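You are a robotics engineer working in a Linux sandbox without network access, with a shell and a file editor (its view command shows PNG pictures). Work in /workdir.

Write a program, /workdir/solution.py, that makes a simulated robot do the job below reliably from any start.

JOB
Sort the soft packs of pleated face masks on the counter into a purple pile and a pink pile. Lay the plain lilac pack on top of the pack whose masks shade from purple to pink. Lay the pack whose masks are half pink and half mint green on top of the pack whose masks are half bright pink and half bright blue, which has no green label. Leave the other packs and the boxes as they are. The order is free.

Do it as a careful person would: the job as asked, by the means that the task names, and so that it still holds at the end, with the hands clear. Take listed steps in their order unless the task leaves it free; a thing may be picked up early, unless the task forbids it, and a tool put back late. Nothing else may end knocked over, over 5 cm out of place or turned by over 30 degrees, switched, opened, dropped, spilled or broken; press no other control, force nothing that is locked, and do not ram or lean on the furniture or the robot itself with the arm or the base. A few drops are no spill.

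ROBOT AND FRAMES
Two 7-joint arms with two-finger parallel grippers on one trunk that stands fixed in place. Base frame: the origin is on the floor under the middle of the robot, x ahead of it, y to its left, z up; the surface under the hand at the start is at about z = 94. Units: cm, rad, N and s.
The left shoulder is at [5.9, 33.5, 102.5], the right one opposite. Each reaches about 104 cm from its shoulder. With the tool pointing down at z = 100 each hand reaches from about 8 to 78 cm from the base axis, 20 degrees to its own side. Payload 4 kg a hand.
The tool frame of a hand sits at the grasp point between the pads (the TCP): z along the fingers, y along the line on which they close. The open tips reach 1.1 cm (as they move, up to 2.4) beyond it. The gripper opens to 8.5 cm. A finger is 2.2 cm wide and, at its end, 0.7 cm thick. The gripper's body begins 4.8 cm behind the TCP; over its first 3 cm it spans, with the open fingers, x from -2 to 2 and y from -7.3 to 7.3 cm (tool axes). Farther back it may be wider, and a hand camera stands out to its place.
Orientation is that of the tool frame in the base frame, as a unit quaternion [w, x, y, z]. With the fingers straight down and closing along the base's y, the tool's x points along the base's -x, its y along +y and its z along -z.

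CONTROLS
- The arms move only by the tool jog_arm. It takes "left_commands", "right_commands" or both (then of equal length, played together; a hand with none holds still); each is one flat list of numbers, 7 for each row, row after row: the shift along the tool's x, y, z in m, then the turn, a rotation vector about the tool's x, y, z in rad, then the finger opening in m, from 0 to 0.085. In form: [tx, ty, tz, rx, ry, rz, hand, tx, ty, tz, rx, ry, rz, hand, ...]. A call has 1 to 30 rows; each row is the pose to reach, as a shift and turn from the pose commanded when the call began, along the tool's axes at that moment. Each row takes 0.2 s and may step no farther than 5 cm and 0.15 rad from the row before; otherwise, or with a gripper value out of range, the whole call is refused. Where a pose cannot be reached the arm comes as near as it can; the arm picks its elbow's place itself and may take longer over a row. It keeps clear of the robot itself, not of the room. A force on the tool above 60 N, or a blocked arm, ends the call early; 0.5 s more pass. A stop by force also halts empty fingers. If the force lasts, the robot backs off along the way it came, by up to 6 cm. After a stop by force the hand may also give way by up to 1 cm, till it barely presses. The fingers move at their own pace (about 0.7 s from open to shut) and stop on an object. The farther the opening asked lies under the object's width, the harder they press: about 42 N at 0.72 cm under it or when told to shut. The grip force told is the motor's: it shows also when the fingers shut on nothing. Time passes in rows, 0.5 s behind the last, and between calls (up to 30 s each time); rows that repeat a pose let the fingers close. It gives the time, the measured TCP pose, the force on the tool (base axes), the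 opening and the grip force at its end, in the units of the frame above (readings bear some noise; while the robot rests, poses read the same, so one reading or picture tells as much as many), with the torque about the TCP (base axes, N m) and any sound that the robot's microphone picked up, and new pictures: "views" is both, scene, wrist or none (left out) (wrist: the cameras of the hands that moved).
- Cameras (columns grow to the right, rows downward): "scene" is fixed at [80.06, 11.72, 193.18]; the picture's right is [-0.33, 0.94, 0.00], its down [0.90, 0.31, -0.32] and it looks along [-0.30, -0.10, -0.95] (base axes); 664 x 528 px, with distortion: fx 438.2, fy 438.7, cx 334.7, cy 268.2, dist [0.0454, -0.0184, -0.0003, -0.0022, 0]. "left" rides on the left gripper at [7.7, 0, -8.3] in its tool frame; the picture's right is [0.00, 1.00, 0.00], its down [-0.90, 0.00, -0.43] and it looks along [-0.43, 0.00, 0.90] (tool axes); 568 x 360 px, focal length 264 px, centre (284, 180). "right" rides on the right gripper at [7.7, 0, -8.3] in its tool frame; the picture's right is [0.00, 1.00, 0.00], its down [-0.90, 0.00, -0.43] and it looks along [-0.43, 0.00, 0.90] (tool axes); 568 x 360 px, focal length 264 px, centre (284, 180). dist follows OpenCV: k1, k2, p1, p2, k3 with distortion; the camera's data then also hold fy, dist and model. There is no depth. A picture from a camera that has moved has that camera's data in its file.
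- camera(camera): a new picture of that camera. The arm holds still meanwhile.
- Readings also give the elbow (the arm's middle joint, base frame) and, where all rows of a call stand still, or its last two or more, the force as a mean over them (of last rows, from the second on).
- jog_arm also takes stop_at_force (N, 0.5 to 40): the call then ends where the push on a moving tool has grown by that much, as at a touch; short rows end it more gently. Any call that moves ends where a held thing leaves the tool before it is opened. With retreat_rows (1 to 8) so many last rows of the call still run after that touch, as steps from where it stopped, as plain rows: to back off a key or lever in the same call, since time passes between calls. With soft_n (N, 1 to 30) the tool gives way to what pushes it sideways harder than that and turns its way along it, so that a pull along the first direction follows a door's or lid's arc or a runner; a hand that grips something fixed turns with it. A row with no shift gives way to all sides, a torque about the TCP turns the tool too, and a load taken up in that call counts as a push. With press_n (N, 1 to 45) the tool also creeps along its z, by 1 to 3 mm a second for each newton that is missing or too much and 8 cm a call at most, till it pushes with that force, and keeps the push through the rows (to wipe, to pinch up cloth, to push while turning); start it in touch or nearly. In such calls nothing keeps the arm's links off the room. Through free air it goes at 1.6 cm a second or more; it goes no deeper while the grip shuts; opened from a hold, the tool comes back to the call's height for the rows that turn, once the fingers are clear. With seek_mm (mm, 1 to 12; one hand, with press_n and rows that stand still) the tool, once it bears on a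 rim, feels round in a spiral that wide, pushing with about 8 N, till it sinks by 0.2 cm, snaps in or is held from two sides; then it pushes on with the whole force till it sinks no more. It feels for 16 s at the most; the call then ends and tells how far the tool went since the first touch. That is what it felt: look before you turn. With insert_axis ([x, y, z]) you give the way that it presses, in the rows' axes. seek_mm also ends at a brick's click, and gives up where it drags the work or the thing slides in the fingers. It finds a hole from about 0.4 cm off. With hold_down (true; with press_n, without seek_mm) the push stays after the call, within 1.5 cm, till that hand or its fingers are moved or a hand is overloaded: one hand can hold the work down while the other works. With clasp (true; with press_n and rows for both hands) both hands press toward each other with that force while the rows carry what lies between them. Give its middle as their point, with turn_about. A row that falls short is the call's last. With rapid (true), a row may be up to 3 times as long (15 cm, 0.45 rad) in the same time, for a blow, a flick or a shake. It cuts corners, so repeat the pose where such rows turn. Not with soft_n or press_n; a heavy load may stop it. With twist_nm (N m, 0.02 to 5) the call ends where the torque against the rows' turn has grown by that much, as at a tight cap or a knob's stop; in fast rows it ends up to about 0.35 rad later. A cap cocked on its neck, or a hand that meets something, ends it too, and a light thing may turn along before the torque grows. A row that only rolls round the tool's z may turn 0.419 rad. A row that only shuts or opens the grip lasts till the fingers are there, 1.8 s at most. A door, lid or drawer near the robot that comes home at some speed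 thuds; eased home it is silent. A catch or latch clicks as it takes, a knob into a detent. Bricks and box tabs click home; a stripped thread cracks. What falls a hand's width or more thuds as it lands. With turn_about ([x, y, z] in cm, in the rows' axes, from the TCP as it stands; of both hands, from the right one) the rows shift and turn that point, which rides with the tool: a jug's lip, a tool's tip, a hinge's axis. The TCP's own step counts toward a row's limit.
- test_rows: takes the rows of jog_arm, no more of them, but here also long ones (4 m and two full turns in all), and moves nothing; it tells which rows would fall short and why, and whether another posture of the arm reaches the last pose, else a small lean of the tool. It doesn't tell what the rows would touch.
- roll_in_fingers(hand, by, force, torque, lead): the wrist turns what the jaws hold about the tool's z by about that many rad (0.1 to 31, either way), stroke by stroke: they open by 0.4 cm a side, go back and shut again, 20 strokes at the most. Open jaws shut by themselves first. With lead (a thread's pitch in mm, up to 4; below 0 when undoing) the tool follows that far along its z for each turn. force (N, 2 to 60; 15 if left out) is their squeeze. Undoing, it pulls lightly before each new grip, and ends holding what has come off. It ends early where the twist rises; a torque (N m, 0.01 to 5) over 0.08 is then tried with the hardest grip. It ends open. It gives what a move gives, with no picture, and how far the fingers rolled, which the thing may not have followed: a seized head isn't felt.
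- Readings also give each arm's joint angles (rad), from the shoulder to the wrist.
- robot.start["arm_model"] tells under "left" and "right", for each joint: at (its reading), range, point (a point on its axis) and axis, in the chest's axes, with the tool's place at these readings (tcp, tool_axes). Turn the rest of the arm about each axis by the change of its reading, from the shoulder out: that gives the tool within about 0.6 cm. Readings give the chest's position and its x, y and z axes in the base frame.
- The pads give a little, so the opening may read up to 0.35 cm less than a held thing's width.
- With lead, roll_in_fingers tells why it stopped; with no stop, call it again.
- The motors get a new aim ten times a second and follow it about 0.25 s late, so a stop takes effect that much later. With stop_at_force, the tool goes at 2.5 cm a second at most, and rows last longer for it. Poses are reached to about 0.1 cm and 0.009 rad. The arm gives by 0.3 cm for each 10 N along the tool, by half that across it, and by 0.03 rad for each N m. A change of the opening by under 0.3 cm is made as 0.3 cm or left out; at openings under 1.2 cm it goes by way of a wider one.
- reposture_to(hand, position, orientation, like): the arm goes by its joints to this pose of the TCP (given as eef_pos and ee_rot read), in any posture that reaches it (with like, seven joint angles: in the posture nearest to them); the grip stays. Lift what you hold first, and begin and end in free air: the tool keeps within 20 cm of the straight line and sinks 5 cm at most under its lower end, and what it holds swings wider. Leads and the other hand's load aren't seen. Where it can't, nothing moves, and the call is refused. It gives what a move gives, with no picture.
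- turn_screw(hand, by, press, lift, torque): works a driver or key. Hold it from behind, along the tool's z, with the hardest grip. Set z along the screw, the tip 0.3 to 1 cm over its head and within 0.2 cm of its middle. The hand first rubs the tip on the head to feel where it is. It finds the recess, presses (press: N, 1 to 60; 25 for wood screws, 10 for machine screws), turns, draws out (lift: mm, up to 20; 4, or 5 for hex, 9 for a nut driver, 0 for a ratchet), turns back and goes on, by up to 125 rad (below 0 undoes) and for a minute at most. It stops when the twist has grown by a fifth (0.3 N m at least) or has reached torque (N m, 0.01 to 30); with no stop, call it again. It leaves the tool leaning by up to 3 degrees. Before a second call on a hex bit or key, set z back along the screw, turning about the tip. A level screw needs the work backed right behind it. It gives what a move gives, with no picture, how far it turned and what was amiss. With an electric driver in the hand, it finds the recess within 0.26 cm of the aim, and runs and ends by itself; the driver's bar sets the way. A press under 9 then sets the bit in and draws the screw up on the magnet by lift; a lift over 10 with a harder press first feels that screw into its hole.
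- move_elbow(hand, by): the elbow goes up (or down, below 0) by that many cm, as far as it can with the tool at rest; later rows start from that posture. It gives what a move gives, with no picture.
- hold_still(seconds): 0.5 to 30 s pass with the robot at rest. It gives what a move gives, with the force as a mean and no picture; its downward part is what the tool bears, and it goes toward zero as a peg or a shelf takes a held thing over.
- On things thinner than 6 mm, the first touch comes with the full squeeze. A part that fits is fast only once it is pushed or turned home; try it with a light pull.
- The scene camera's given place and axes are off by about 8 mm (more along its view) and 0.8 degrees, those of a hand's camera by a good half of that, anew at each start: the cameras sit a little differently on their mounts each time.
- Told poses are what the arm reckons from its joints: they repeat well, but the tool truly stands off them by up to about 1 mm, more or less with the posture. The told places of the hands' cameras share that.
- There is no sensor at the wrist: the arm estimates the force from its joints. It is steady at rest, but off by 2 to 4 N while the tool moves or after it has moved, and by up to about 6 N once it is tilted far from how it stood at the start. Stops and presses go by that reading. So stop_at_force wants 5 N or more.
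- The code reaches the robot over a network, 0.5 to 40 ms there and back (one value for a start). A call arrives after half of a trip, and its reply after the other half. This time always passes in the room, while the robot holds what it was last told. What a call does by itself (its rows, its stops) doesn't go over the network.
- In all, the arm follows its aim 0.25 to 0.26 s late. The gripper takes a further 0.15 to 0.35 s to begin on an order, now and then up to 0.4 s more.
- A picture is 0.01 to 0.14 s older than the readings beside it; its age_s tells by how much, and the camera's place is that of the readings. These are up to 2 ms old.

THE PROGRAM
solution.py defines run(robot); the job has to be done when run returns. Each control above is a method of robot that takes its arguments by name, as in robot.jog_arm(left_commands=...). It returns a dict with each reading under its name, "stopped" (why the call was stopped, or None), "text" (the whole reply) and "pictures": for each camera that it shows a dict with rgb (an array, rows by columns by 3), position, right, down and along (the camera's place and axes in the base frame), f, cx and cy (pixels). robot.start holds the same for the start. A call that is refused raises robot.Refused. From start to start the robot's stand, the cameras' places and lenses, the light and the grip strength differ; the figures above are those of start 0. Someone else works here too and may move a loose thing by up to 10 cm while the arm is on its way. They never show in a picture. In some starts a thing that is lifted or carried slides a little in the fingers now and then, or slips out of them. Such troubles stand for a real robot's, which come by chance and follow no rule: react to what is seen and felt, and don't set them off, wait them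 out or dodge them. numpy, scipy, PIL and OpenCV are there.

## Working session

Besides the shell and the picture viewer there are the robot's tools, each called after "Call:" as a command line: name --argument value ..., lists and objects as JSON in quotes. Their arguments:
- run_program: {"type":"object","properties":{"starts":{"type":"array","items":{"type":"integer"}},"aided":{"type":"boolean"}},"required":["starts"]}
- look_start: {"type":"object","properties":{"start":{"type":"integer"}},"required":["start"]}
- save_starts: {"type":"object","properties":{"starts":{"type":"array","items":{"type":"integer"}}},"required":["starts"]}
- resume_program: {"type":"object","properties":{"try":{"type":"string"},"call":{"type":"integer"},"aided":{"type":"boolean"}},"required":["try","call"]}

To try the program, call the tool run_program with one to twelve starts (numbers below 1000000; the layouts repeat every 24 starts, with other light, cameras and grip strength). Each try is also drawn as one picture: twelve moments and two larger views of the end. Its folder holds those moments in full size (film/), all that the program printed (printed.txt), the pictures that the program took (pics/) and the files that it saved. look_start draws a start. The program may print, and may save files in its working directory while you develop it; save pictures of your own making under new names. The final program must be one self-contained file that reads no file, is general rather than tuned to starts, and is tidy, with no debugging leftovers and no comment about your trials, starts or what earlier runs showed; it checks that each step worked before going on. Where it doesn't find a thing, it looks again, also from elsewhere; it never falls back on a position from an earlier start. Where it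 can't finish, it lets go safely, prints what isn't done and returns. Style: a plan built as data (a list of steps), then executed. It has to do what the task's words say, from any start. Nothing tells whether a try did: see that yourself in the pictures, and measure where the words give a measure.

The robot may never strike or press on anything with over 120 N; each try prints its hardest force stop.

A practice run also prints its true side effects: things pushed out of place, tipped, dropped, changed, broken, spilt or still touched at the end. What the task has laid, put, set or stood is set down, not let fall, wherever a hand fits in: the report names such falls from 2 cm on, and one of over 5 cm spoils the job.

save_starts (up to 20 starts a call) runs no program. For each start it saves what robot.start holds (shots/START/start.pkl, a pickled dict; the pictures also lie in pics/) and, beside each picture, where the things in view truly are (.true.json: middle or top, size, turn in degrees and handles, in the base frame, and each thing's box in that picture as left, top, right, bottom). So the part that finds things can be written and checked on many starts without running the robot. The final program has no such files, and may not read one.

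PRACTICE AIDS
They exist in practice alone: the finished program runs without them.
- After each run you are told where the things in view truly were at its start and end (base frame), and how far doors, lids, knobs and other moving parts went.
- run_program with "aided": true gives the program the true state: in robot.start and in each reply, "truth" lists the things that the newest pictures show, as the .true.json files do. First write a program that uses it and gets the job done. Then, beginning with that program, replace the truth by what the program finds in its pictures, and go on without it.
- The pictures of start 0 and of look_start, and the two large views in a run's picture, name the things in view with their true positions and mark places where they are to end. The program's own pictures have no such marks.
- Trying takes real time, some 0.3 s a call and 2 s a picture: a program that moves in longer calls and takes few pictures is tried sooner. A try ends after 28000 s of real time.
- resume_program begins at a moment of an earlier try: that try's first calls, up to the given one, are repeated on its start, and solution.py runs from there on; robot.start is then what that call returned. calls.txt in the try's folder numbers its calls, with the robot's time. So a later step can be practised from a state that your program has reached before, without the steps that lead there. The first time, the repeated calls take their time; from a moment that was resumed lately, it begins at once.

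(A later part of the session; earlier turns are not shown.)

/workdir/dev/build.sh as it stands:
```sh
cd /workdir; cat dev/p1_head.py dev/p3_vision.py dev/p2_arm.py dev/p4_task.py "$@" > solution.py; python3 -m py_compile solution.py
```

```bash
cd /workdir; sh dev/build.sh; diff solution.py dev/final_a.py && echo same; wc solution.py; sed -n 1,420p solution.py
```

```text
same
  983  5373 45073 solution.py
"""Sorts soft packs of face masks into a purple pile and a pink pile.

A pack is found by its colours, pinched at one end, lifted till it hangs and draped
over the pack below, far end first. Lengths are in cm, in the base frame.
"""
from collections import namedtuple
from copy import copy
from itertools import cycle

import cv2
import numpy as np
from scipy.ndimage import map_coordinates
from scipy.spatial.transform import Rotation

UP = np.array([0.0, 0.0, 1.0])
COUNTER_Z = 94.0


class Trouble(Exception):
    """A step did not work."""


def heading(yaw):
    """The level unit vector at yaw degrees from the base's x."""
    return np.array([np.cos(np.radians(yaw)), np.sin(np.radians(yaw)), 0.0])


def distance(first, second):
    return np.linalg.norm(np.subtract(first, second))


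def wrap(degrees, period=360.0):
    return (degrees + period / 2) % period - period / 2


def grid(*values):
    """Every combination of the values, one in each row."""
    return np.stack(np.meshgrid(*values), -1).reshape(-1, len(values))


# ---------------------------------------------------------------------------- cameras

# How much more purple than green, and how much more blue than red (log ratios), with leeways.
Colour = namedtuple("Colour", "purple blue purple_leeway blue_leeway")


class Camera:
    def __init__(self, picture, shift=0.0):
        self.position = np.array(picture["position"]) + shift
        self.axes = np.array([picture["right"], picture["down"], picture["along"]])
        self.focal, self.centre = picture["f"], (picture["cx"], picture["cy"])

    def project(self, points):
        """The column, the row and the depth of each point."""
        x, y, depth = np.moveaxis((points - self.position) @ self.axes.T, -1, 0)
        scale = self.focal / np.maximum(depth, 0.01)
        return self.centre[0] + scale * x, self.centre[1] + scale * y, depth

    def sample(self, image, points):
        """The image's value where each point shows; 0 outside the picture."""
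        column, row, _ = self.project(points)
        return map_coordinates(image, [row, column], order=1)


def mount_error(picture, tool):
    """How far a hand's camera sits off its told place (tool axes), by its view of the fingers.

    The wide open fingers each show a light rim, with dark faces beside and behind it.
    """
    inner, outer, back = 4.42, 4.92, -2.65
    marks = []
    for side in (-1, 1):
        marks += [((1.1, side * inner, z), (0, side, 0)) for z in np.linspace(-2.5, 0.7, 12)]
        marks += [((1.1, side * outer, z), (0, -side, 0)) for z in np.linspace(-2.5, -0.4, 8)]
        marks += [((1.1, side * y, back), (0, 0, 1)) for y in np.linspace(4.48, 4.86, 10)]
    edges, inward = np.array(marks).transpose(1, 0, 2)
    camera = Camera(picture)
    light = np.log(cv2.GaussianBlur(picture["rgb"].mean(2), (0, 0), 0.8) + 10)
    error = np.zeros(3)
    for span, count, gap, full in ((1.8, 33, 0.1, 0.25), (0.15, 15, 0.05, 1.0)):
        errors = error + grid(*[np.linspace(-span, span, count)] * 3)
        rim, beside = (camera.sample(light, tool.point + (points - errors[:, None]) @ tool.axes.T)
                       for points in (edges + gap * inward, edges - gap * inward))
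        error = errors[np.tanh((rim - beside) / full).mean(1).argmax()]
    return error


class View(Camera):
    """A picture as evidence for colours: 1 where one shows, -1 where not, 0 where it is hidden."""

    def __init__(self, picture, shift, blockers):
        super().__init__(picture, shift)
        rgb = picture["rgb"].astype(np.float32)
        red, green, blue = np.moveaxis(np.log(cv2.GaussianBlur(rgb, (0, 0), 1.0) + 1), 2, 0)
        purple = (red + blue) / 2 - green
        self.purple, self.blue = purple - np.median(purple), blue - red
        light = rgb.mean(2)
        self.lit = np.clip((light / np.percentile(light, 98) - 0.15) / 0.2, 0, 1)
        self.free = np.ones(light.shape, np.uint8)
        for point, radius in blockers:
            column, row, depth = self.project(point)
            if depth > 2 * radius:
                size = round(self.focal * radius / depth)
                cv2.circle(self.free, (round(column), round(row)), size, 0, -1)

    def without(self, outline):
        """The same view with all that shows within an outline taken as hidden."""
        corners = np.column_stack(self.project(outline)[:2]).round().astype(np.int32)
        view = copy(self)
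        view.free = cv2.fillPoly(self.free.copy(), [corners], 0)
        return view

    def evidence(self, colour):
        miss = (((self.purple - colour.purple) / colour.purple_leeway) ** 2
                + ((self.blue - colour.blue) / colour.blue_leeway) ** 2)
        return (2 * self.lit / (1 + miss ** 3) - 1) * self.free


# ---------------------------------------------------------------------------- packs

PACK_HALF = 12.5                # from a pack's middle to its foot, and to the end of its clear flap
PACK_THICK = 1.1
MASKS = (-11.2, 6.8)            # where the masks begin and end, from the middle toward the flap
MASKS_HALF_WIDTH = 4.9
OVERHANG = 8.5                  # the length at the foot that may bend over an edge
GOOD_MATCH, FAIR_MATCH, CLEAR_GAIN = 0.42, 0.28, 0.2

# A kind of pack: its lengthwise bands of colour, and how far the colour shows beyond the masks.
Kind = namedtuple("Kind", "name bands rim", defaults=[0.0])
Band = namedtuple("Band", "colour right left")
PINK = Colour(0.31, 0.07, 0.12, 0.27)
LILAC = Kind("lilac", [Band(Colour(0.11, 0.36, 0.065, 0.27), -5, 5)], rim=0.7)
PURPLE_PINK = Kind("purple and pink", [Band(Colour(0.24, 0.52, 0.075, 0.27), -5, 0),
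                                       Band(PINK, 2.8, 5)])
PINK_MINT = Kind("pink and green", [Band(PINK, -5, -1.3),
                                    Band(Colour(-0.24, 0.47, 0.13, 0.35), 1.5, 5)])
PINK_BLUE = Kind("pink and blue", [Band(PINK, -5, -1),
                                   Band(Colour(-0.06, 1.0, 0.14, 0.35), 1.8, 5)])


class Pack(namedtuple("Pack", "x y z yaw slope lean bend")):
    """A lying pack: the middle of its top, its way from foot to flap, its rise along that way
    and to the left, and by how many rad its foot hangs down."""

    def at(self, along, across=0.0):
        """A point of the top; with arrays for the fields or the arguments, many points."""
        free = np.maximum(0, OVERHANG - PACK_HALF - along)
        half = self.bend * free / OVERHANG / 2
        chord = free * np.sinc(half / np.pi)
        along = along + free - chord * np.cos(half)
        cos, sin = np.cos(np.radians(self.yaw)), np.sin(np.radians(self.yaw))
        height = self.slope * along + self.lean * across - chord * np.sin(half)
        return np.stack([self.x + cos * along - sin * across,
                         self.y + sin * along + cos * across, self.z + height], -1)

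    def shifted(self, along, across=0.0, up=0.0):
        return Pack(*(self.at(along, across) + up * UP), *self[3:])

    def outline(self, margin=0.5):
        """Points round the part that cannot be seen through."""
        along, side = np.linspace(-PACK_HALF, MASKS[1] + margin, 8), MASKS_HALF_WIDTH + margin
        return np.vstack([self.at(along, side), self.at(along[::-1], -side)])


class Matcher:
    """Rates how well packs of one kind, many at once, agree with some views."""

    def __init__(self, kind, views, worst_band_weight=0.5):
        self.kind, self.worst_band_weight = kind, worst_band_weight
        self.maps = [[(view, view.evidence(band.colour)) for view in views] for band in kind.bands]

    def probes(self, spacing=0.6, gaps=(0.15, 0.8, 0.4, 1.5), up_to=PACK_HALF):
        """For each band: places on either side of the masks' outline, and 1 within, -1 without."""
        side = MASKS_HALF_WIDTH
        outline = [(along, way * side, 0, -way) for way in (-1, 1)
                   for along in np.arange(MASKS[0] + 0.8, MASKS[1] - 0.5, spacing)]
        outline += [(end, across, -np.sign(end), 0) for end in MASKS
                    for across in np.linspace(0.8 - side, side - 0.8, round(14 / spacing))]
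        probes = np.array([(along + sign * gap * forward, across + sign * gap * left, sign, across)
                           for (along, across, forward, left), gap in zip(outline, cycle(gaps))
                           for sign in (1, -1) if along < up_to])
        return [probes[(probes[:, 3] >= band.right) & (probes[:, 3] <= band.left), :3].T
                for band in self.kind.bands]

    def agreement(self, packs, probes):
        """By view and pack: 1 for a perfect match and 0 for none."""
        many = Pack(*packs.T[..., None])
        bands = []
        for maps, (along, across, sign) in zip(self.maps, probes):
            points = many.at(along, across)
            bands.append([view.sample(image, points) @ sign / len(sign) for view, image in maps])
        mean = np.mean(bands, 0)
        return mean + self.worst_band_weight * (np.min(bands, 0) - mean)

    def rate(self, packs, probes):
        """The agreement with all views, less a little for tilting, sagging or curling up."""
        slope, lean, bend = packs[:, 4:].T
        oddness = slope ** 2 + lean ** 2 + np.maximum(bend / 4, -bend) ** 2
        return self.agreement(packs, probes).mean(0) - 0.2 * oddness

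    def improve(self, seeds, spread, probes):
        """The best pack that differential evolution breeds, and each view's agreement with it."""
        random, size = np.random.default_rng(0), 70
        packs = random.normal(np.resize(seeds, (size, 7)), spread)
        ratings = self.rate(packs, probes)
        for _ in range(60):
            good = packs[random.choice(np.argsort(-ratings)[:size // 6], size)]
            steps = good - packs + random.permutation(packs) - random.permutation(packs)
            trials = packs + random.uniform(0.4, 0.9, (size, 1)) * steps
            trial_ratings = self.rate(trials, probes)
            better = trial_ratings > ratings
            packs[better], ratings[better] = trials[better], trial_ratings[better]
        best = packs[ratings.argmax()]
        return Pack(*best), self.agreement(best[None], probes)[:, 0]


def find_pack(kind, views, expected=None):
    """Searches the whole counter for a lying pack; gives it, or None.

    A pack of one colour looks alike from both ends: its flap is taken to point the expected
    way, or else away from the robot.
    """
    matcher = Matcher(kind, views)
    turns = np.arange(-180, 180, 20) if len(kind.bands) > 1 else np.arange(-80, 90, 20)
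    seeds = grid(np.arange(18, 95, 3), np.arange(-60, 61, 3), COUNTER_Z + np.array([2, 5, 8]),
                 turns + (expected.yaw if expected else 0), 0, 0, 0)
    seeds = seeds[np.argsort(-matcher.rate(seeds, matcher.probes(5.0, [1.8])))[:12]]
    if expected:
        seeds[-3:] = expected
    seeds[:, 3] = seeds[0, 3] + wrap(seeds[:, 3] - seeds[0, 3])
    pack, agreement = matcher.improve(seeds, (1, 1, 1, 6, 0.08, 0.08, 0.3), matcher.probes())
    return pack if agreement.max() > GOOD_MATCH and -2 < pack.z - COUNTER_Z < 12 else None


def track_pack(kind, views, pack):
    """Finds a pack that is near where it was, as high and as tilted; gives it, or None."""
    matcher = Matcher(kind, views)
    pack, agreement = matcher.improve(pack, (3, 3, 0, 8, 0, 0, 0), matcher.probes())
    return pack if agreement.max() > GOOD_MATCH else None


def track_covered(kind, views, pack, cover):
    """Finds a pack beneath another: where it was, unless what peeps out tells otherwise."""
    matcher = Matcher(kind, [view.without(cover.outline()) for view in views], worst_band_weight=0)
    probes = matcher.probes()
    moved, agreement = matcher.improve(pack, (5, 5, 0, 8, 0, 0, 0), probes)
    gain = agreement.mean() - matcher.agreement(np.array([pack]), probes).mean()
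    return moved if gain > CLEAR_GAIN else pack


def fit_foot(kind, views, pack):
    """Shifts a pack till its foot fits all of some close views; gives it, or None."""
    matcher = Matcher(kind, views, worst_band_weight=0)
    probes = matcher.probes(0.2, [0.06, 0.3, 0.15, 0.7], MASKS[0] + 4)
    pack, agreement = matcher.improve(pack, (0.4, 0.4, 0.5, 0, 0, 0.04, 0), probes)
    fits = agreement.mean() > GOOD_MATCH and agreement.min() > FAIR_MATCH
    return pack.shifted(kind.rim) if fits else None


# ---------------------------------------------------------------------------- arms

SIDE = {"left": 1, "right": -1}
MAST = np.array([-3.4, 0.0])    # the robot's own mast, between the shoulders
GIRTH = np.array([8.5] * 14 + [3.0])    # room kept round each point of an arm's spine
# Balls that cover a finger: how far out from the pad, how far back from the tip, and the radius.
FINGER_BALLS = [(0.4, 0.5, 1.0), (0.5, 1.7, 1.2), (0.8, 3, 1.5), (1.5, 5, 2.2)]
WIDE_OPEN = 8.5
HOLDING = 1.0                   # an opening under this holds a pack
MAX_ROWS = 30

Pose = namedtuple("Pose", "point axes opening")
Choice = namedtuple("Choice", "merit number angles")


def tip_reach(opening):
    """How far the fingertips stand out beyond the TCP."""
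    return 2.4 - 1.3 * (opening / WIDE_OPEN) ** 2


def raised(pose, rise):
    return pose._replace(point=pose.point + rise * UP)


def between(first, last, step, turn):
    """Evenly spaced poses after the first, up to the last."""
    spin = Rotation.from_matrix(first.axes.T @ last.axes).as_rotvec()
    shift, grip = last.point - first.point, last.opening - first.opening
    count = int(np.ceil(max(np.linalg.norm(shift) / step, np.linalg.norm(spin) / turn,
                            abs(grip) / 2 / step, 1)))
    return [Pose(first.point + part * shift,
                 first.axes @ Rotation.from_rotvec(part * spin).as_matrix(),
                 first.opening + part * grip)
            for part in np.arange(1, count + 1) / count]


def stack(paths):
    """The points and the tool's axes along some equally long paths."""
    return (np.array([[pose.point for pose in path] for path in paths]),
            np.array([[pose.axes for pose in path] for path in paths]))


class Kinematics:
    """One arm's joints; every method works on many postures at once."""

    TURN_WEIGHT = 30.0

    def __init__(self, model, chest, chest_axes):
        self.rest = np.array(model["at"])
        self.low, self.high = np.array(model["range"]).T
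        self.points = np.array(model["point"]) @ chest_axes + chest
        axes = np.array(model["axis"]) @ chest_axes
        self.axes = axes / np.linalg.norm(axes, axis=1, keepdims=True)
        self.tcp = np.array(model["tcp"]) @ chest_axes + chest
        self.tool = (np.array(model["tool_axes"]) @ chest_axes).T

    def forward(self, angles):
        """The TCP, the tool's axes, and a point on and the way of each joint's axis."""
        turn = np.tile(np.eye(3), (len(angles), 1, 1))
        shift = np.zeros((len(angles), 3))
        points, axes = [], []
        for point, axis, change in zip(self.points, self.axes, (angles - self.rest).T):
            points.append(turn @ point + shift)
            axes.append(turn @ axis)
            turn = turn @ Rotation.from_rotvec(change[:, None] * axis).as_matrix()
            shift = points[-1] - turn @ point
        return turn @ self.tcp + shift, turn @ self.tool, np.stack(points, 1), np.stack(axes, 1)

    def solve(self, angles, point, tool, rounds):
        """Goes toward a pose by the least change of the joints; also gives what is missing."""
        for done in range(rounds + 1):
            tcp, now, points, axes = self.forward(angles)
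            spin = Rotation.from_matrix(tool @ now.transpose(0, 2, 1)).as_rotvec()
            error = np.hstack([point - tcp, self.TURN_WEIGHT * spin])
            if done == rounds:
                return angles, np.linalg.norm(error, axis=1)
            slopes = np.dstack([np.cross(axes, tcp[:, None] - points), self.TURN_WEIGHT * axes])
            damped = slopes.transpose(0, 2, 1) @ slopes + 4 * np.eye(6)
            change = (slopes @ np.linalg.solve(damped, error[..., None]))[..., 0]
            change /= np.maximum(1, np.abs(change).max(1, keepdims=True) / 0.5)
            angles = np.clip(angles + change, self.low, self.high)

    def spine(self, angles):
        """Points along the middle of the arm, from the shoulder to the TCP."""
        tcp, _, points, _ = self.forward(angles)
        knots = [points[:, 1], points[:, 3], points[:, 5], tcp]
        return np.stack([a + part * (b - a) for a, b in zip(knots, knots[1:])
                         for part in np.linspace(0, 1, 5)], 1)

    def room(self, angles, other_spine):
        """The least margin, in cm, to joint ends, dead centres, mast, counter and other arm."""
        spine = self.spine(angles)
        joints = np.minimum(angles - self.low, self.high - angles)
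        joints[:, 3] *= 2.5
        dead_centre = np.minimum(np.hypot(angles[:, 1], np.cos(angles[:, 2])), np.abs(angles[:, 5]))
        apart = np.linalg.norm(spine[:, :, None] - other_spine, axis=3) - GIRTH - GIRTH[:, None]
        return np.minimum.reduce([
            12 * joints.min(1),
            8 * dead_centre,
            np.linalg.norm(spine[..., :2] - MAST, axis=2).min(1) - 9,
            np.linalg.norm(spine[:, 4, :2] - MAST, axis=1) - 16,
            spine[:, 4:10, 2].min(1) - (COUNTER_Z + 14),
            apart.min((1, 2))])


class Arm:
    """One arm: moves along poses in the base frame and looks through its hand's camera."""

    SEEDS = 1000
    LEAST_ROOM, AMPLE_ROOM = 0.5, 3.0

    def __init__(self, rig, name):
        self.rig, self.name = rig, name
        start = rig.readings
        self.joints = Kinematics(start["arm_model"][name], np.array(start["chest position"]),
                                 np.array(start["chest axes"]))
        self.opening = min(self.reading("opening"), WIDE_OPEN)
        self.camera_error = mount_error(start["pictures"][name], self.pose)

    def reading(self, what):
        return self.rig.readings[f"{self.name}_{what}"]

    @property
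    def other(self):
        return next(arm for arm in self.rig.arms if arm is not self)

    @property
    def angles(self):
        return np.array([self.reading("joint angles")])

    @property
    def pose(self):
        w, x, y, z = self.reading("ee_rot")
        axes = Rotation.from_quat([x, y, z, w]).as_matrix()
        return Pose(np.array(self.reading("eef_pos")), axes, self.opening)

    @property
    def spine(self):
        return self.joints.spine(self.angles)[0]

    @property
    def finger_balls(self):
        """Balls, as middle and radius, that cover the fingers."""
        point, axes, opening = self.pose
        return [(point + axes @ (0, side * (opening / 2 + out), tip_reach(opening) - back), radius)
                for side in (-1, 1) for out, back, radius in FINGER_BALLS]

    def view(self):
        self.rig.call("camera", camera=self.name)
        blockers = self.finger_balls + self.other.finger_balls
        blockers += [(point, 6.0) for point in self.other.spine[:-1]]
        return View(self.rig.readings["pictures"][self.name], self.pose.axes @ self.camera_error,
                    blockers)

    def _room_along(self, angles, points, tools):
        """The least room of each posture on its way along its own path."""
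        other = self.other.spine
        least = self.joints.room(angles, other)
        for leg in range(1, points.shape[1]):
            shift = points[:, leg] - points[:, leg - 1]
            spin = Rotation.from_matrix(
```

```bash
cd /workdir; sed -n 420,983p solution.py
```

```text
            spin = Rotation.from_matrix(
                tools[:, leg - 1].transpose(0, 2, 1) @ tools[:, leg]).as_rotvec()
            count = int(max(np.abs(shift).max() / 4, np.abs(spin).max() / 0.2)) + 1
            for part in np.arange(1, count + 1) / count:
                tool = tools[:, leg - 1] @ Rotation.from_rotvec(part * spin).as_matrix()
                angles, miss = self.joints.solve(angles, points[:, leg - 1] + part * shift, tool, 3)
                least = np.minimum(least, np.where(miss < 0.5, self.joints.room(angles, other), -9))
        return least

    def can_follow(self, path):
        """Whether the path can be run from the present posture."""
        verdict = self.rig.call("test_rows", **self._commands(path))["text"]
        return f"{self.name} hand would fall short" not in verdict

    def _choices(self, paths, costs):
        """Postures from which one of the equally long paths can be run, the best first."""
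        random = self.rig.random
        which = np.resize(np.arange(len(paths)), min(self.SEEDS, 200 * len(paths)))
        points, tools = (values[which] for values in stack(paths))
        seeds = 0.8 * random.uniform(self.joints.low, self.joints.high, (len(which), 7))
        seeds[:len(which) // 3] = (seeds[:len(which) // 3] + 3 * self.angles) / 4
        choices = []
        for spread in (0.3, 0.15, 0.0):
            angles, miss = self.joints.solve(seeds, points[:, 0], tools[:, 0], 20)
            found = np.flatnonzero(miss < 0.2)
            if not len(found):
                break
            angles, numbers = angles[found], which[found]
            room = self._room_along(angles, points[found], tools[found])
            merit = (np.minimum(room, self.AMPLE_ROOM) - 10 * (room < self.LEAST_ROOM)
                     - np.array(costs)[numbers] - 0.3 * np.abs(angles - self.angles).max(1))
            choices += [Choice(merit[i], numbers[i], angles[i])
                        for i in np.flatnonzero(room >= self.LEAST_ROOM)]
            best = np.argsort(-merit)[:12]
            seeds = random.normal(angles[random.choice(best, len(which))], spread)
        return sorted(choices, key=lambda choice: -choice.merit)

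    def begin(self, paths, costs=(0,)):
        """Goes through free air to the start of the best path; gives its number, or None."""
        refused = []
        for choice in self._choices(paths, costs):
            if len(refused) >= 6 or any(np.abs(choice.angles - old).max() < 0.7 for old in refused):
                continue
            pose = paths[choice.number][0]
            x, y, z, w = Rotation.from_matrix(pose.axes).as_quat().tolist()
            try:
                self.rig.call("reposture_to", hand=self.name, position=pose.point.tolist(),
                              orientation=[w, x, y, z], like=choice.angles.tolist())
            except Trouble:
                refused.append(choice.angles)
                continue
            self._check_arrival(pose)
            return choice.number
        return None

    def follow(self, path, step=3.0, turn=0.12, **options):
        """Runs straight from pose to pose, by at most step cm and turn rad a row."""
        poses = [self.pose]
        for pose in path:
            poses += between(poses[-1], pose, step, turn)
        del poses[0]
        while poses:
            poses[:1] = between(self.pose, poses[0], 1.2 * step, 1.2 * turn)
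            if self.jog(poses[:MAX_ROWS], **options):
                break
            del poses[:MAX_ROWS]
        self._check_arrival(path[-1])

    def _commands(self, poses):
        base, rows = self.pose, []
        for pose in poses:
            rows += (base.axes.T @ (pose.point - base.point) / 100).tolist()
            rows += Rotation.from_matrix(base.axes.T @ pose.axes).as_rotvec().tolist()
            rows.append(float(np.clip(pose.opening / 100, 0, 0.085)))
        return {f"{self.name}_commands": rows}

    def jog(self, poses, **options):
        """Sends one row for each pose; gives why the call was stopped, if it was."""
        self.rig.call("jog_arm", **self._commands(poses), **options)
        self.opening = poses[-1].opening
        return self.rig.readings["stopped"]

    def _check_arrival(self, pose):
        if self.rig.readings["stopped"]:
            raise Trouble(f"the {self.name} arm stopped: {self.rig.readings['stopped']}")
        if np.linalg.norm(self.pose.point - pose.point) > 1.5:
            raise Trouble(f"the {self.name} arm fell short of its aim")


class Rig:
    """The robot with its latest readings."""

    def __init__(self, robot):
        self.robot = robot
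        self.readings = dict(robot.start)
        self.random = np.random.default_rng(0)
        self.arms = [Arm(self, name) for name in SIDE]

    def call(self, control, **arguments):
        try:
            reply = getattr(self.robot, control)(**arguments)
        except self.robot.Refused as refusal:
            if control == "jog_arm":    # it may have been broken off midway: read the pose anew
                self.call("hold_still", seconds=0.5)
            raise Trouble(f"{control} was refused: {refusal}") from refusal
        self.readings.update(reply)
        return reply

    def views(self):
        return [arm.view() for arm in self.arms]


# ---------------------------------------------------------------------------- grips

def seen(pack, kind):
    if pack is None:
        raise Trouble(f"the {kind.name} pack cannot be made out")
    return pack


def pitched(yaw, pitch):
    """The way of fingers that point along yaw and pitch degrees down, and the way up from them."""
    cos, sin = np.cos(np.radians(pitch)), np.sin(np.radians(pitch))
    return cos * heading(yaw) - sin * UP, sin * heading(yaw) + cos * UP


class EdgeGrip(namedtuple("EdgeGrip", "pitch skew roll sweep")):
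    """Holds a pack by its overhanging foot, with one finger below and one above."""

    DEPTH = 2.9                 # how much of the pack lies between the pads
    PINCH = 0.5                 # the opening that holds it without crushing it
    GENTLE = 4.0                # N; in a harder grip the soft pack squirms and pivots
    # Rows of forward, up and pitch for the lower fingertip; on leaving also the opening.
    APPROACH = [(-4, 17), (1, 6.5), (-4, 5), (-4, -0.4), (-0.2, -0.4)]
    PEEL = [(4, 3, 40), (5, 7, 40), (8, 11, 36), (12, 15, 32), (16, 19, 26), (21, 25, 20)]
    DRAPE = [(15, 20, 16), (10.5, 17, 24), (6.5, 13.5, 32), (3.2, 9, 36), (1, 4.5, 38),
             (0, 1.7, 38)]
    LEAVE = [(-0.3, 1.4, 38, 3), (-1.3, 1.1, 54, 5), (-2.7, 0.1, 54, 5), (-5, 0.4, 54, 5),
             (-7, 18, 45, 5)]
    UNHOOK = [(1, 1.7, 36, 3), (1.6, 4.8, 21, 4), (-6, 4.5, 24, 4), (-7, 18, 35, 4)]

    @staticmethod
    def suits(pack):
        """Whether the pack lies high enough for a finger to pass beneath its foot."""
        return pack.z > COUNTER_Z + 5.2 and pack.at(-PACK_HALF)[2] > COUNTER_Z + 3.7

    @classmethod
    def choices(cls):
        """Every such grip, with its cost."""
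        grips = map(cls._make, grid((35, 42, 50), (-20, -8, 0, 8, 20), (0, 180), (14.5, 22)))
        return {grip: 0.04 * grip.pitch + 0.25 * (abs(grip.skew) - grip.sweep) for grip in grips}

    def pose(self, point, yaw, pitch, opening=PINCH, depth=0.0):
        """Puts the lower pad, depth behind its tip, at a point of a pack that lies along yaw."""
        along, closing = pitched(yaw, pitch)
        axes = np.column_stack([np.cross(closing, along), closing, along])
        axes = axes @ Rotation.from_euler("YZ", [self.skew, self.roll], degrees=True).as_matrix()
        point = point + depth * along + opening / 2 * closing - tip_reach(opening) * axes[:, 2]
        return Pose(point, axes, opening)

    def at_foot(self, pack, forward, up, opening=WIDE_OPEN):
        edge = pack.at(-PACK_HALF) - PACK_THICK / 2 * UP
        return self.pose(edge + forward * heading(pack.yaw) + up * UP, pack.yaw, self.pitch,
                         opening, self.DEPTH)

    def over(self, place, forward, up, pitch, opening=PINCH):
        """A pose relative to the spot where the pack is let go."""
        point = place.at(self.DEPTH - PACK_HALF) + forward * heading(place.yaw) + up * UP
        return self.pose(point, place.yaw, pitch, opening)

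    def approach(self, pack):
        """Leads by a peek from above, with the fingers aside, to the grip round the foot."""
        hover, peek, *rest = [self.at_foot(pack, forward, up) for forward, up in self.APPROACH]
        return [hover, peek._replace(point=peek.point - 4 * peek.axes[:, 0]), *rest]

    def lifting(self, pack):
        edge = pack._replace(bend=0).at(-PACK_HALF)
        return [self.pose(edge + forward * heading(pack.yaw) + up * UP, pack.yaw,
                          min(pitch, self.pitch)) for forward, up, pitch in self.PEEL]

    def laying(self, place):
        """Sweeps back, so that the flap trails as it lands, and swings the foot down about it."""
        spot, far = place.at(self.DEPTH - PACK_HALF), place.at(PACK_HALF)
        stretch = 1 + max(0, far[2] - spot[2]) / self.DRAPE[0][1]
        return [self.over(place, forward, up * stretch, pitch)
                for forward, up, pitch in [(self.sweep, 25, 12)] + self.DRAPE]

    def leaving(self, place):
        return [self.over(place, *row) for row in self.LEAVE]

    def take(self, arm, kind, pack):
        """Measures the foot from two sides, slides the lower finger under it and shuts gently."""
        arm.follow(self.approach(pack)[1:2])
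        views = [arm.view()]
        pack = seen(track_pack(kind, views + [arm.other.view()], pack), kind)
        arm.follow(self.approach(pack)[2:4], step=2.0)
        pack = seen(fit_foot(kind, views + [arm.view()], pack), kind)
        arm.follow(self.approach(pack)[4:], step=1.5)
        level = pack._replace(bend=min(pack.bend, 0))
        shut, eased = (self.at_foot(level, 0.1, 2.5, self.PINCH + more) for more in (0, 1))
        arm.follow([self.at_foot(level, -0.2, 0)] + [shut] * 4, step=0.3)
        for _ in range(3):
            if arm.reading("grasp_force") > self.GENTLE:
                arm.follow([eased] * 3 + [shut] * 3)
        return pack

    def release(self, arm, place, dragged, hooked=False):
        """Opens and draws the lower finger out from under the foot; gives whether it came free.

        The finger tips and sinks till the foot rests on the pile. A foot that still follows has
        hooked behind the pad, and is pinched and lifted again. Held higher on a flat finger, it
        rises off the pad, and the finger can be whisked away.
        """
        rows = self.UNHOOK if hooked else self.LEAVE
        opened, tipped, *sunk, out, above = [self.over(place, *row) for row in rows]
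        arm.follow([opened] * 4 + [tipped], step=1.5, turn=0.07)
        if hooked:
            arm.follow([out, out], step=10.0, turn=0.3, rapid=True)
        else:
            if arm.jog(between(tipped, *sunk, 0.2, 0.1), stop_at_force=5):
                out = raised(out, arm.pose.point[2] + 0.8 - out.point[2])
            arm.follow([raised(arm.pose, out.point[2] - 0.3 - arm.pose.point[2]), out], step=0.4)
        back = rows[-2][0]
        if dragged() < -0.75 * back:
            arm.follow([above], step=1.5)
            return True
        arm.follow([self.over(place, back, rows[-2][1] + 1, rows[-2][2])] * 4, step=0.3)
        arm.follow(self.lifting(place.shifted(back, up=PACK_THICK))[1:], step=1.5)
        return False


class TopGrip(namedtuple("TopGrip", "pitch turn")):
    """Pinches up a fold along the middle of a pack that has no room beneath its foot."""

    SPAN = 7.0
    MIDDLE = sum(MASKS) / 2

    @classmethod
    def choices(cls):
        """Every such grip, with its cost."""
        return {cls(pitch, end + skew): 0.04 * abs(pitch - 65) + 0.08 * abs(skew)
                for pitch, end, skew in grid((45, 55, 65, 80), (0, 180), (-20, 0, 20))}

    def pose(self, pack, up, opening=0.0):
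        """Puts both fingertips, side by side, so far over the middle of the masks."""
        along, top = pitched(pack.yaw + self.turn, self.pitch - np.clip(up - 4, 0, 12))
        axes = np.column_stack([top, np.cross(along, top), along])
        point = pack.at(self.MIDDLE) + (up + 1.1 * top[2]) * UP
        return Pose(point - tip_reach(opening) * along, axes, opening)

    def approach(self, pack):
        return [self.pose(pack, up, self.SPAN) for up in (18, 4, 1.2, -2)]

    def lifting(self, pack):
        return [self.pose(pack, up) for up in (4, 14, COUNTER_Z + 25 - pack.z)]

    def laying(self, place):
        return self.lifting(place)[::-1] + [self.pose(place, 1.0)]

    def leaving(self, place):
        return [self.pose(place, up, self.SPAN) for up in (1.4, 4, 18)]

    def take(self, arm, kind, pack):
        """Comes down till it touches, then shuts while it presses lightly."""
        _, low, near, deepest = self.approach(pack)
        arm.follow([low, near], step=2.0)
        arm.jog(between(near, deepest, 0.2, 0.1), stop_at_force=5)
        up = 1.2 + arm.pose.point[2] - near.point[2]
        shutting = [self.pose(pack, up, opening) for opening in np.linspace(self.SPAN, 0, 12)]
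        arm.jog(shutting + shutting[-1:] * 2, press_n=7, insert_axis=(-UP @ near.axes).tolist())
        if arm.reading("opening") < 0.1:
            arm.follow([self.pose(pack, up + 1, self.SPAN)] * 4, step=0.5)
            raise Trouble(f"the fingers caught no fold of the {kind.name} pack")
        return pack

    def release(self, arm, place, dragged, hooked=False):
        opened, *rising = self.leaving(place)
        arm.follow([opened] * 3, step=0.4)
        arm.follow(rising, step=1.5)
        return True


# ---------------------------------------------------------------------------- steps

HAND_CAMERA = np.array([7.7, 0.0, -8.3])
CLEAR_Z = COUNTER_Z + 23        # above this, a hand is in free air
# Pairs of places for the hands' cameras, each with the point that it looks at.
LOOKOUTS = [{"left": ((42, 48, 140), (56, 10, 97)), "right": ((42, -44, 140), (56, -3, 97))},
            {"left": ((48, 28, 144), (70, 14, 95)), "right": ((48, -28, 144), (70, -14, 95))},
            {"left": ((32, 36, 138), (38, 12, 95)), "right": ((32, -36, 138), (38, -12, 95))}]
EDGE_GRIP_FAILURES = 4          # after so many failures, a pack is taken from above
PILED = 5.0                     # packs whose middles are this near make a pile
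# For each try at laying a pack: the shift and the turn within which it is left as it lies.
NEAT_ENOUGH = [(2.6, 18), (3.2, 25), (np.inf, 90)]
WELL_HELD = (8.0, 40)           # a pack that lands farther off is not lifted again in that grip


class Pile:
    """One pack that goes on another, with what has been seen and decided about them."""

    def __init__(self, top_kind, bottom_kind):
        self.top_kind, self.bottom_kind = top_kind, bottom_kind
        self.top = self.bottom = self.arm = self.grip = self.aim = None
        self.done = False
        self.failures = 0

    def __str__(self):
        return f"the {self.top_kind.name} pack on the {self.bottom_kind.name} pack"

    def place(self, yaw):
        """Where to lay the top pack, with its flap toward the end that is nearer to yaw.

        On a pack that leans, the place lies a little uphill, as the top pack settles downhill.
        """
        pack = self.bottom.shifted(0, 3 * self.bottom.lean)._replace(bend=0)
        if abs(wrap(pack.yaw - yaw)) <= 90:
            return pack
        return pack._replace(yaw=wrap(pack.yaw + 180), slope=-pack.slope, lean=-pack.lean)

    def within(self, shift, turn=90):
        return (distance(self.top[:2], self.bottom[:2]) <= shift
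                and abs(wrap(self.top.yaw - self.bottom.yaw, 180)) <= turn)


def lookout_pose(eye, point):
    """The pose in which a hand's camera looks from eye at point, over the fingers."""
    eye = np.array(eye, float)
    sight = (point - eye) / np.linalg.norm(point - eye)
    level = np.cross(sight, UP) / np.linalg.norm(np.cross(sight, UP))
    axes = np.column_stack([np.cross(level, sight), level, sight])
    axes = axes @ Rotation.from_euler("y", 11, degrees=True).as_matrix()
    return Pose(eye - axes @ HAND_CAMERA, axes, WIDE_OPEN)


def go_to_lookout(arm, lookouts=LOOKOUTS[0]):
    """Backs the empty hand out, raises it and takes it to its lookout."""
    pose = lookout_pose(*lookouts[arm.name])
    point, axes, opening = arm.pose
    if np.linalg.norm(point - pose.point) < 2:
        return
    if point[2] < CLEAR_Z - 10:
        point = point - 5 * axes[:, 2]
        arm.jog(between(arm.pose, Pose(point, axes, max(opening, 4.0)), 1.5, 0.1))
    if point[2] < CLEAR_Z or opening < WIDE_OPEN:
        clear = raised(Pose(point, axes, WIDE_OPEN), max(0, CLEAR_Z - point[2]))
        arm.jog(between(arm.pose, clear, 3.0, 0.1))
    if arm.begin([[pose]]) is None:
        raise Trouble(f"the {arm.name} hand cannot reach its lookout")


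def survey(rig, pile):
    """Finds both packs, if need be from several lookouts, and sees whether they are piled."""
    for lookouts in LOOKOUTS:
        for arm in sorted(rig.arms, key=lambda arm: arm is not pile.arm):
            go_to_lookout(arm, lookouts)
        views = rig.views()
        top = find_pack(pile.top_kind, views, pile.top)
        pile.top = top or pile.top
        covered = top and pile.bottom and pile.within(PACK_HALF)
        if covered:
            bottom = track_covered(pile.bottom_kind, views, pile.bottom, top)
        else:
            bottom = find_pack(pile.bottom_kind, views, pile.bottom)
        pile.bottom = bottom or pile.bottom
        pile.done = bool(covered) and pile.within(PILED)
        if top and bottom:
            return
    missing = pile.bottom_kind if top else pile.top_kind
    raise Trouble(f"the {missing.name} pack is not to be seen from any lookout")


def choose_grip(rig, pile):
    """Picks a hand and a grip that can go the whole way, and takes the hand over the pack."""
    for arm in rig.arms:
        go_to_lookout(arm)
    top = pile.top
    by_edge = EdgeGrip.suits(top) and pile.failures < EDGE_GRIP_FAILURES
    outward = wrap(pile.bottom.yaw, 180)
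    for style in (EdgeGrip, TopGrip) if by_edge else (TopGrip,):
        grips, costs = zip(*style.choices().items())
        for aim in (pile.place(outward), pile.place(outward + 180)):
            paths = [way_up(grip, top) + way_down(grip, aim) for grip in grips]
            for arm in sorted(rig.arms, key=lambda arm: -SIDE[arm.name] * top.y):
                number = arm.begin(paths, costs)
                if number is not None:
                    pile.arm, pile.grip, pile.aim = arm, grips[number], aim
                    return
    raise Trouble(f"no hand can carry the {pile.top_kind.name} pack to its pile")


def way_up(grip, pack):
    return grip.approach(pack) + grip.lifting(pack)


def way_down(grip, place):
    return grip.laying(place) + grip.leaving(place)


def way_back_up(grip, place):
    """Lifts a laid pack again, drawing it back so that its flap cannot catch the pile's edge."""
    high, _, *lower, _ = grip.laying(place.shifted(-3.5))
    return lower[::-1] + [raised(lower[0], high.point[2] - lower[0].point[2])]


def take(rig, pile):
    """Looks again from over the pack, which may have been moved, and grips it."""
    pile.top = seen(find_pack(pile.top_kind, rig.views(), pile.top), pile.top_kind)
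    if not pile.arm.can_follow(way_up(pile.grip, pile.top) + way_down(pile.grip, pile.aim)):
        raise Trouble(f"the {pile.top_kind.name} pack is out of this grip's reach")
    pile.top = pile.grip.take(pile.arm, pile.top_kind, pile.top)


def lift(rig, pile):
    """Lifts the pack and sees that it has not stayed behind."""
    pile.arm.follow(pile.grip.lifting(pile.top), step=1.5)
    lying = find_pack(pile.top_kind, [pile.arm.other.view()], pile.top)
    if lying and distance(lying[:3], pile.top[:3]) < PACK_HALF:
        raise Trouble(f"the {pile.top_kind.name} pack did not come up with the hand")


def reachable_aim(pile):
    """The place on the lower pack or, if that is just out of reach, one that is near enough."""
    place = pile.place(pile.aim.yaw)
    offsets = grid((0, -1.5, -3), (0, -10, 10, -22, 22))
    for along, turn in offsets[np.argsort(np.abs(offsets) @ (1, 0.2))]:
        aim = place.shifted(along)._replace(yaw=place.yaw + turn)
        if pile.arm.can_follow(way_down(pile.grip, aim)):
            return aim
    raise Trouble(f"the {pile.bottom_kind.name} pack is out of this grip's reach")


def carry(rig, pile):
    """Takes the pack over its pile and looks where the lower pack lies now."""
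    pile.arm.follow(pile.grip.laying(pile.aim)[:1], step=2.5, turn=0.07)
    for lookouts in LOOKOUTS:
        go_to_lookout(pile.arm.other, lookouts)
        views = rig.views()
        bottom = (track_pack(pile.bottom_kind, views, pile.bottom)
                  or find_pack(pile.bottom_kind, views, pile.bottom))
        if bottom:
            break
    go_to_lookout(pile.arm.other)
    pile.bottom = seen(bottom, pile.bottom_kind)
    pile.top = pile.aim = reachable_aim(pile)


def corrected(aim, lies, place, turn):
    """The aim, turned so far, that puts a pack in place if the last aim left it as it lies."""
    offset = np.array([aim.x - lies.x, aim.y - lies.y, 0.0])
    along, across = offset @ heading(place.yaw - turn), offset @ heading(place.yaw - turn + 90)
    return place.shifted(along, across)._replace(yaw=aim.yaw + turn)


def find_laid(pile, views):
    """Finds the top pack on its pile, with its foot raised by the hand; gives it, or None."""
    expected = pile.aim._replace(z=pile.aim.z + PACK_THICK, bend=-0.5)
    return track_pack(pile.top_kind, views, expected)


def lay(rig, pile):
    """Lays the pack down and looks at it; if it lies askew, lifts it and lays it anew."""
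    arm, grip = pile.arm, pile.grip
    for shift, turn in NEAT_ENOUGH:
        arm.follow(grip.laying(pile.aim), step=1.2, turn=0.07)
        views = [arm.other.view()]
        pile.top = seen(find_laid(pile, views), pile.top_kind)
        pile.bottom = track_covered(pile.bottom_kind, views, pile.bottom, pile.top)
        if pile.within(shift, turn) or not pile.within(*WELL_HELD):
            return
        place = pile.place(pile.aim.yaw)
        aims = [corrected(pile.aim, pile.top, place, share * wrap(place.yaw - pile.top.yaw))
                for share in (1, 0.5, 0)]
        back_up = way_back_up(grip, pile.aim)
        aims = [aim for aim in aims if arm.can_follow(back_up + way_down(grip, aim))]
        if not aims:
            return
        arm.follow(back_up, step=1.5)
        pile.aim = aims[0]


def let_go(rig, pile):
    """Releases the pack; if it follows the hand, lays it anew and tries another way."""
    def dragged():
        lies = find_laid(pile, [pile.arm.other.view()])
        return (pile.top.at(0) - lies.at(0)) @ heading(pile.aim.yaw) if lies else 0.0

    for hooked in (False, True, True):
        if pile.grip.release(pile.arm, pile.aim, dragged, hooked):
            return
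        lay(rig, pile)
    raise Trouble(f"the {pile.top_kind.name} pack clings to the fingers")


def inspect(rig, pile):
    survey(rig, pile)
    if not pile.done:
        raise Trouble(f"the {pile.top_kind.name} pack does not lie squarely on its pile")


def free_hand(pile):
    """After a failed step: sets down what the hand may still hold, before it opens."""
    arm = pile.arm
    if arm is None or arm.opening > HOLDING or "left the tool" in str(arm.rig.readings["stopped"]):
        return
    try:
        laying = pile.grip.laying(pile.aim)
        nearest = np.argmin([distance(pose.point, arm.pose.point) for pose in laying])
        if distance(laying[nearest].point, arm.pose.point) > 8:
            nearest = 0
            rise = max(0, laying[0].point[2] - arm.pose.point[2])
            arm.follow([raised(arm.pose, rise)], step=1.2)
        arm.follow(laying[nearest:], step=1.2, turn=0.07)
        pile.grip.release(arm, pile.aim, lambda: 0.0)
    except Trouble:
        now = arm.pose
        low = raised(now, COUNTER_Z + 3 - now.point[2])
        arm.jog(between(now, low, 2.0, 0.1), stop_at_force=6)
        arm.follow([arm.pose._replace(opening=4.0)] * 4)


# ---------------------------------------------------------------------------- plan

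Step = namedtuple("Step", "action pile")
MAX_FAILURES = 6


def make_plan(piles):
    actions = (survey, choose_grip, take, lift, carry, lay, let_go, inspect)
    plan = [Step(action, pile) for pile in piles for action in actions]
    return plan + [Step(inspect, pile) for pile in piles[:-1]]


def execute(rig, plan):
    """Runs the steps; after one that fails, begins that pile's steps again."""
    index = 0
    while index < len(plan):
        action, pile = plan[index]
        index += 1
        if pile.failures >= MAX_FAILURES or (pile.done and action is not inspect):
            continue
        try:
            action(rig, pile)
        except Trouble as trouble:
            print(f"{action.__name__} failed: {trouble}")
            pile.failures += 1
            index = plan.index(Step(survey, pile))
            attempt(free_hand, pile)


def attempt(action, subject):
    try:
        action(subject)
    except Trouble as trouble:
        print(f"{action.__name__} failed: {trouble}")


def run(robot):
    rig = Rig(robot)
    piles = [Pile(LILAC, PURPLE_PINK), Pile(PINK_MINT, PINK_BLUE)]
    execute(rig, make_plan(piles))
    for arm in rig.arms:
        attempt(go_to_lookout, arm)
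    for pile in piles:
        print(f"{'Done' if pile.done else 'NOT done'}: {pile}.")
```

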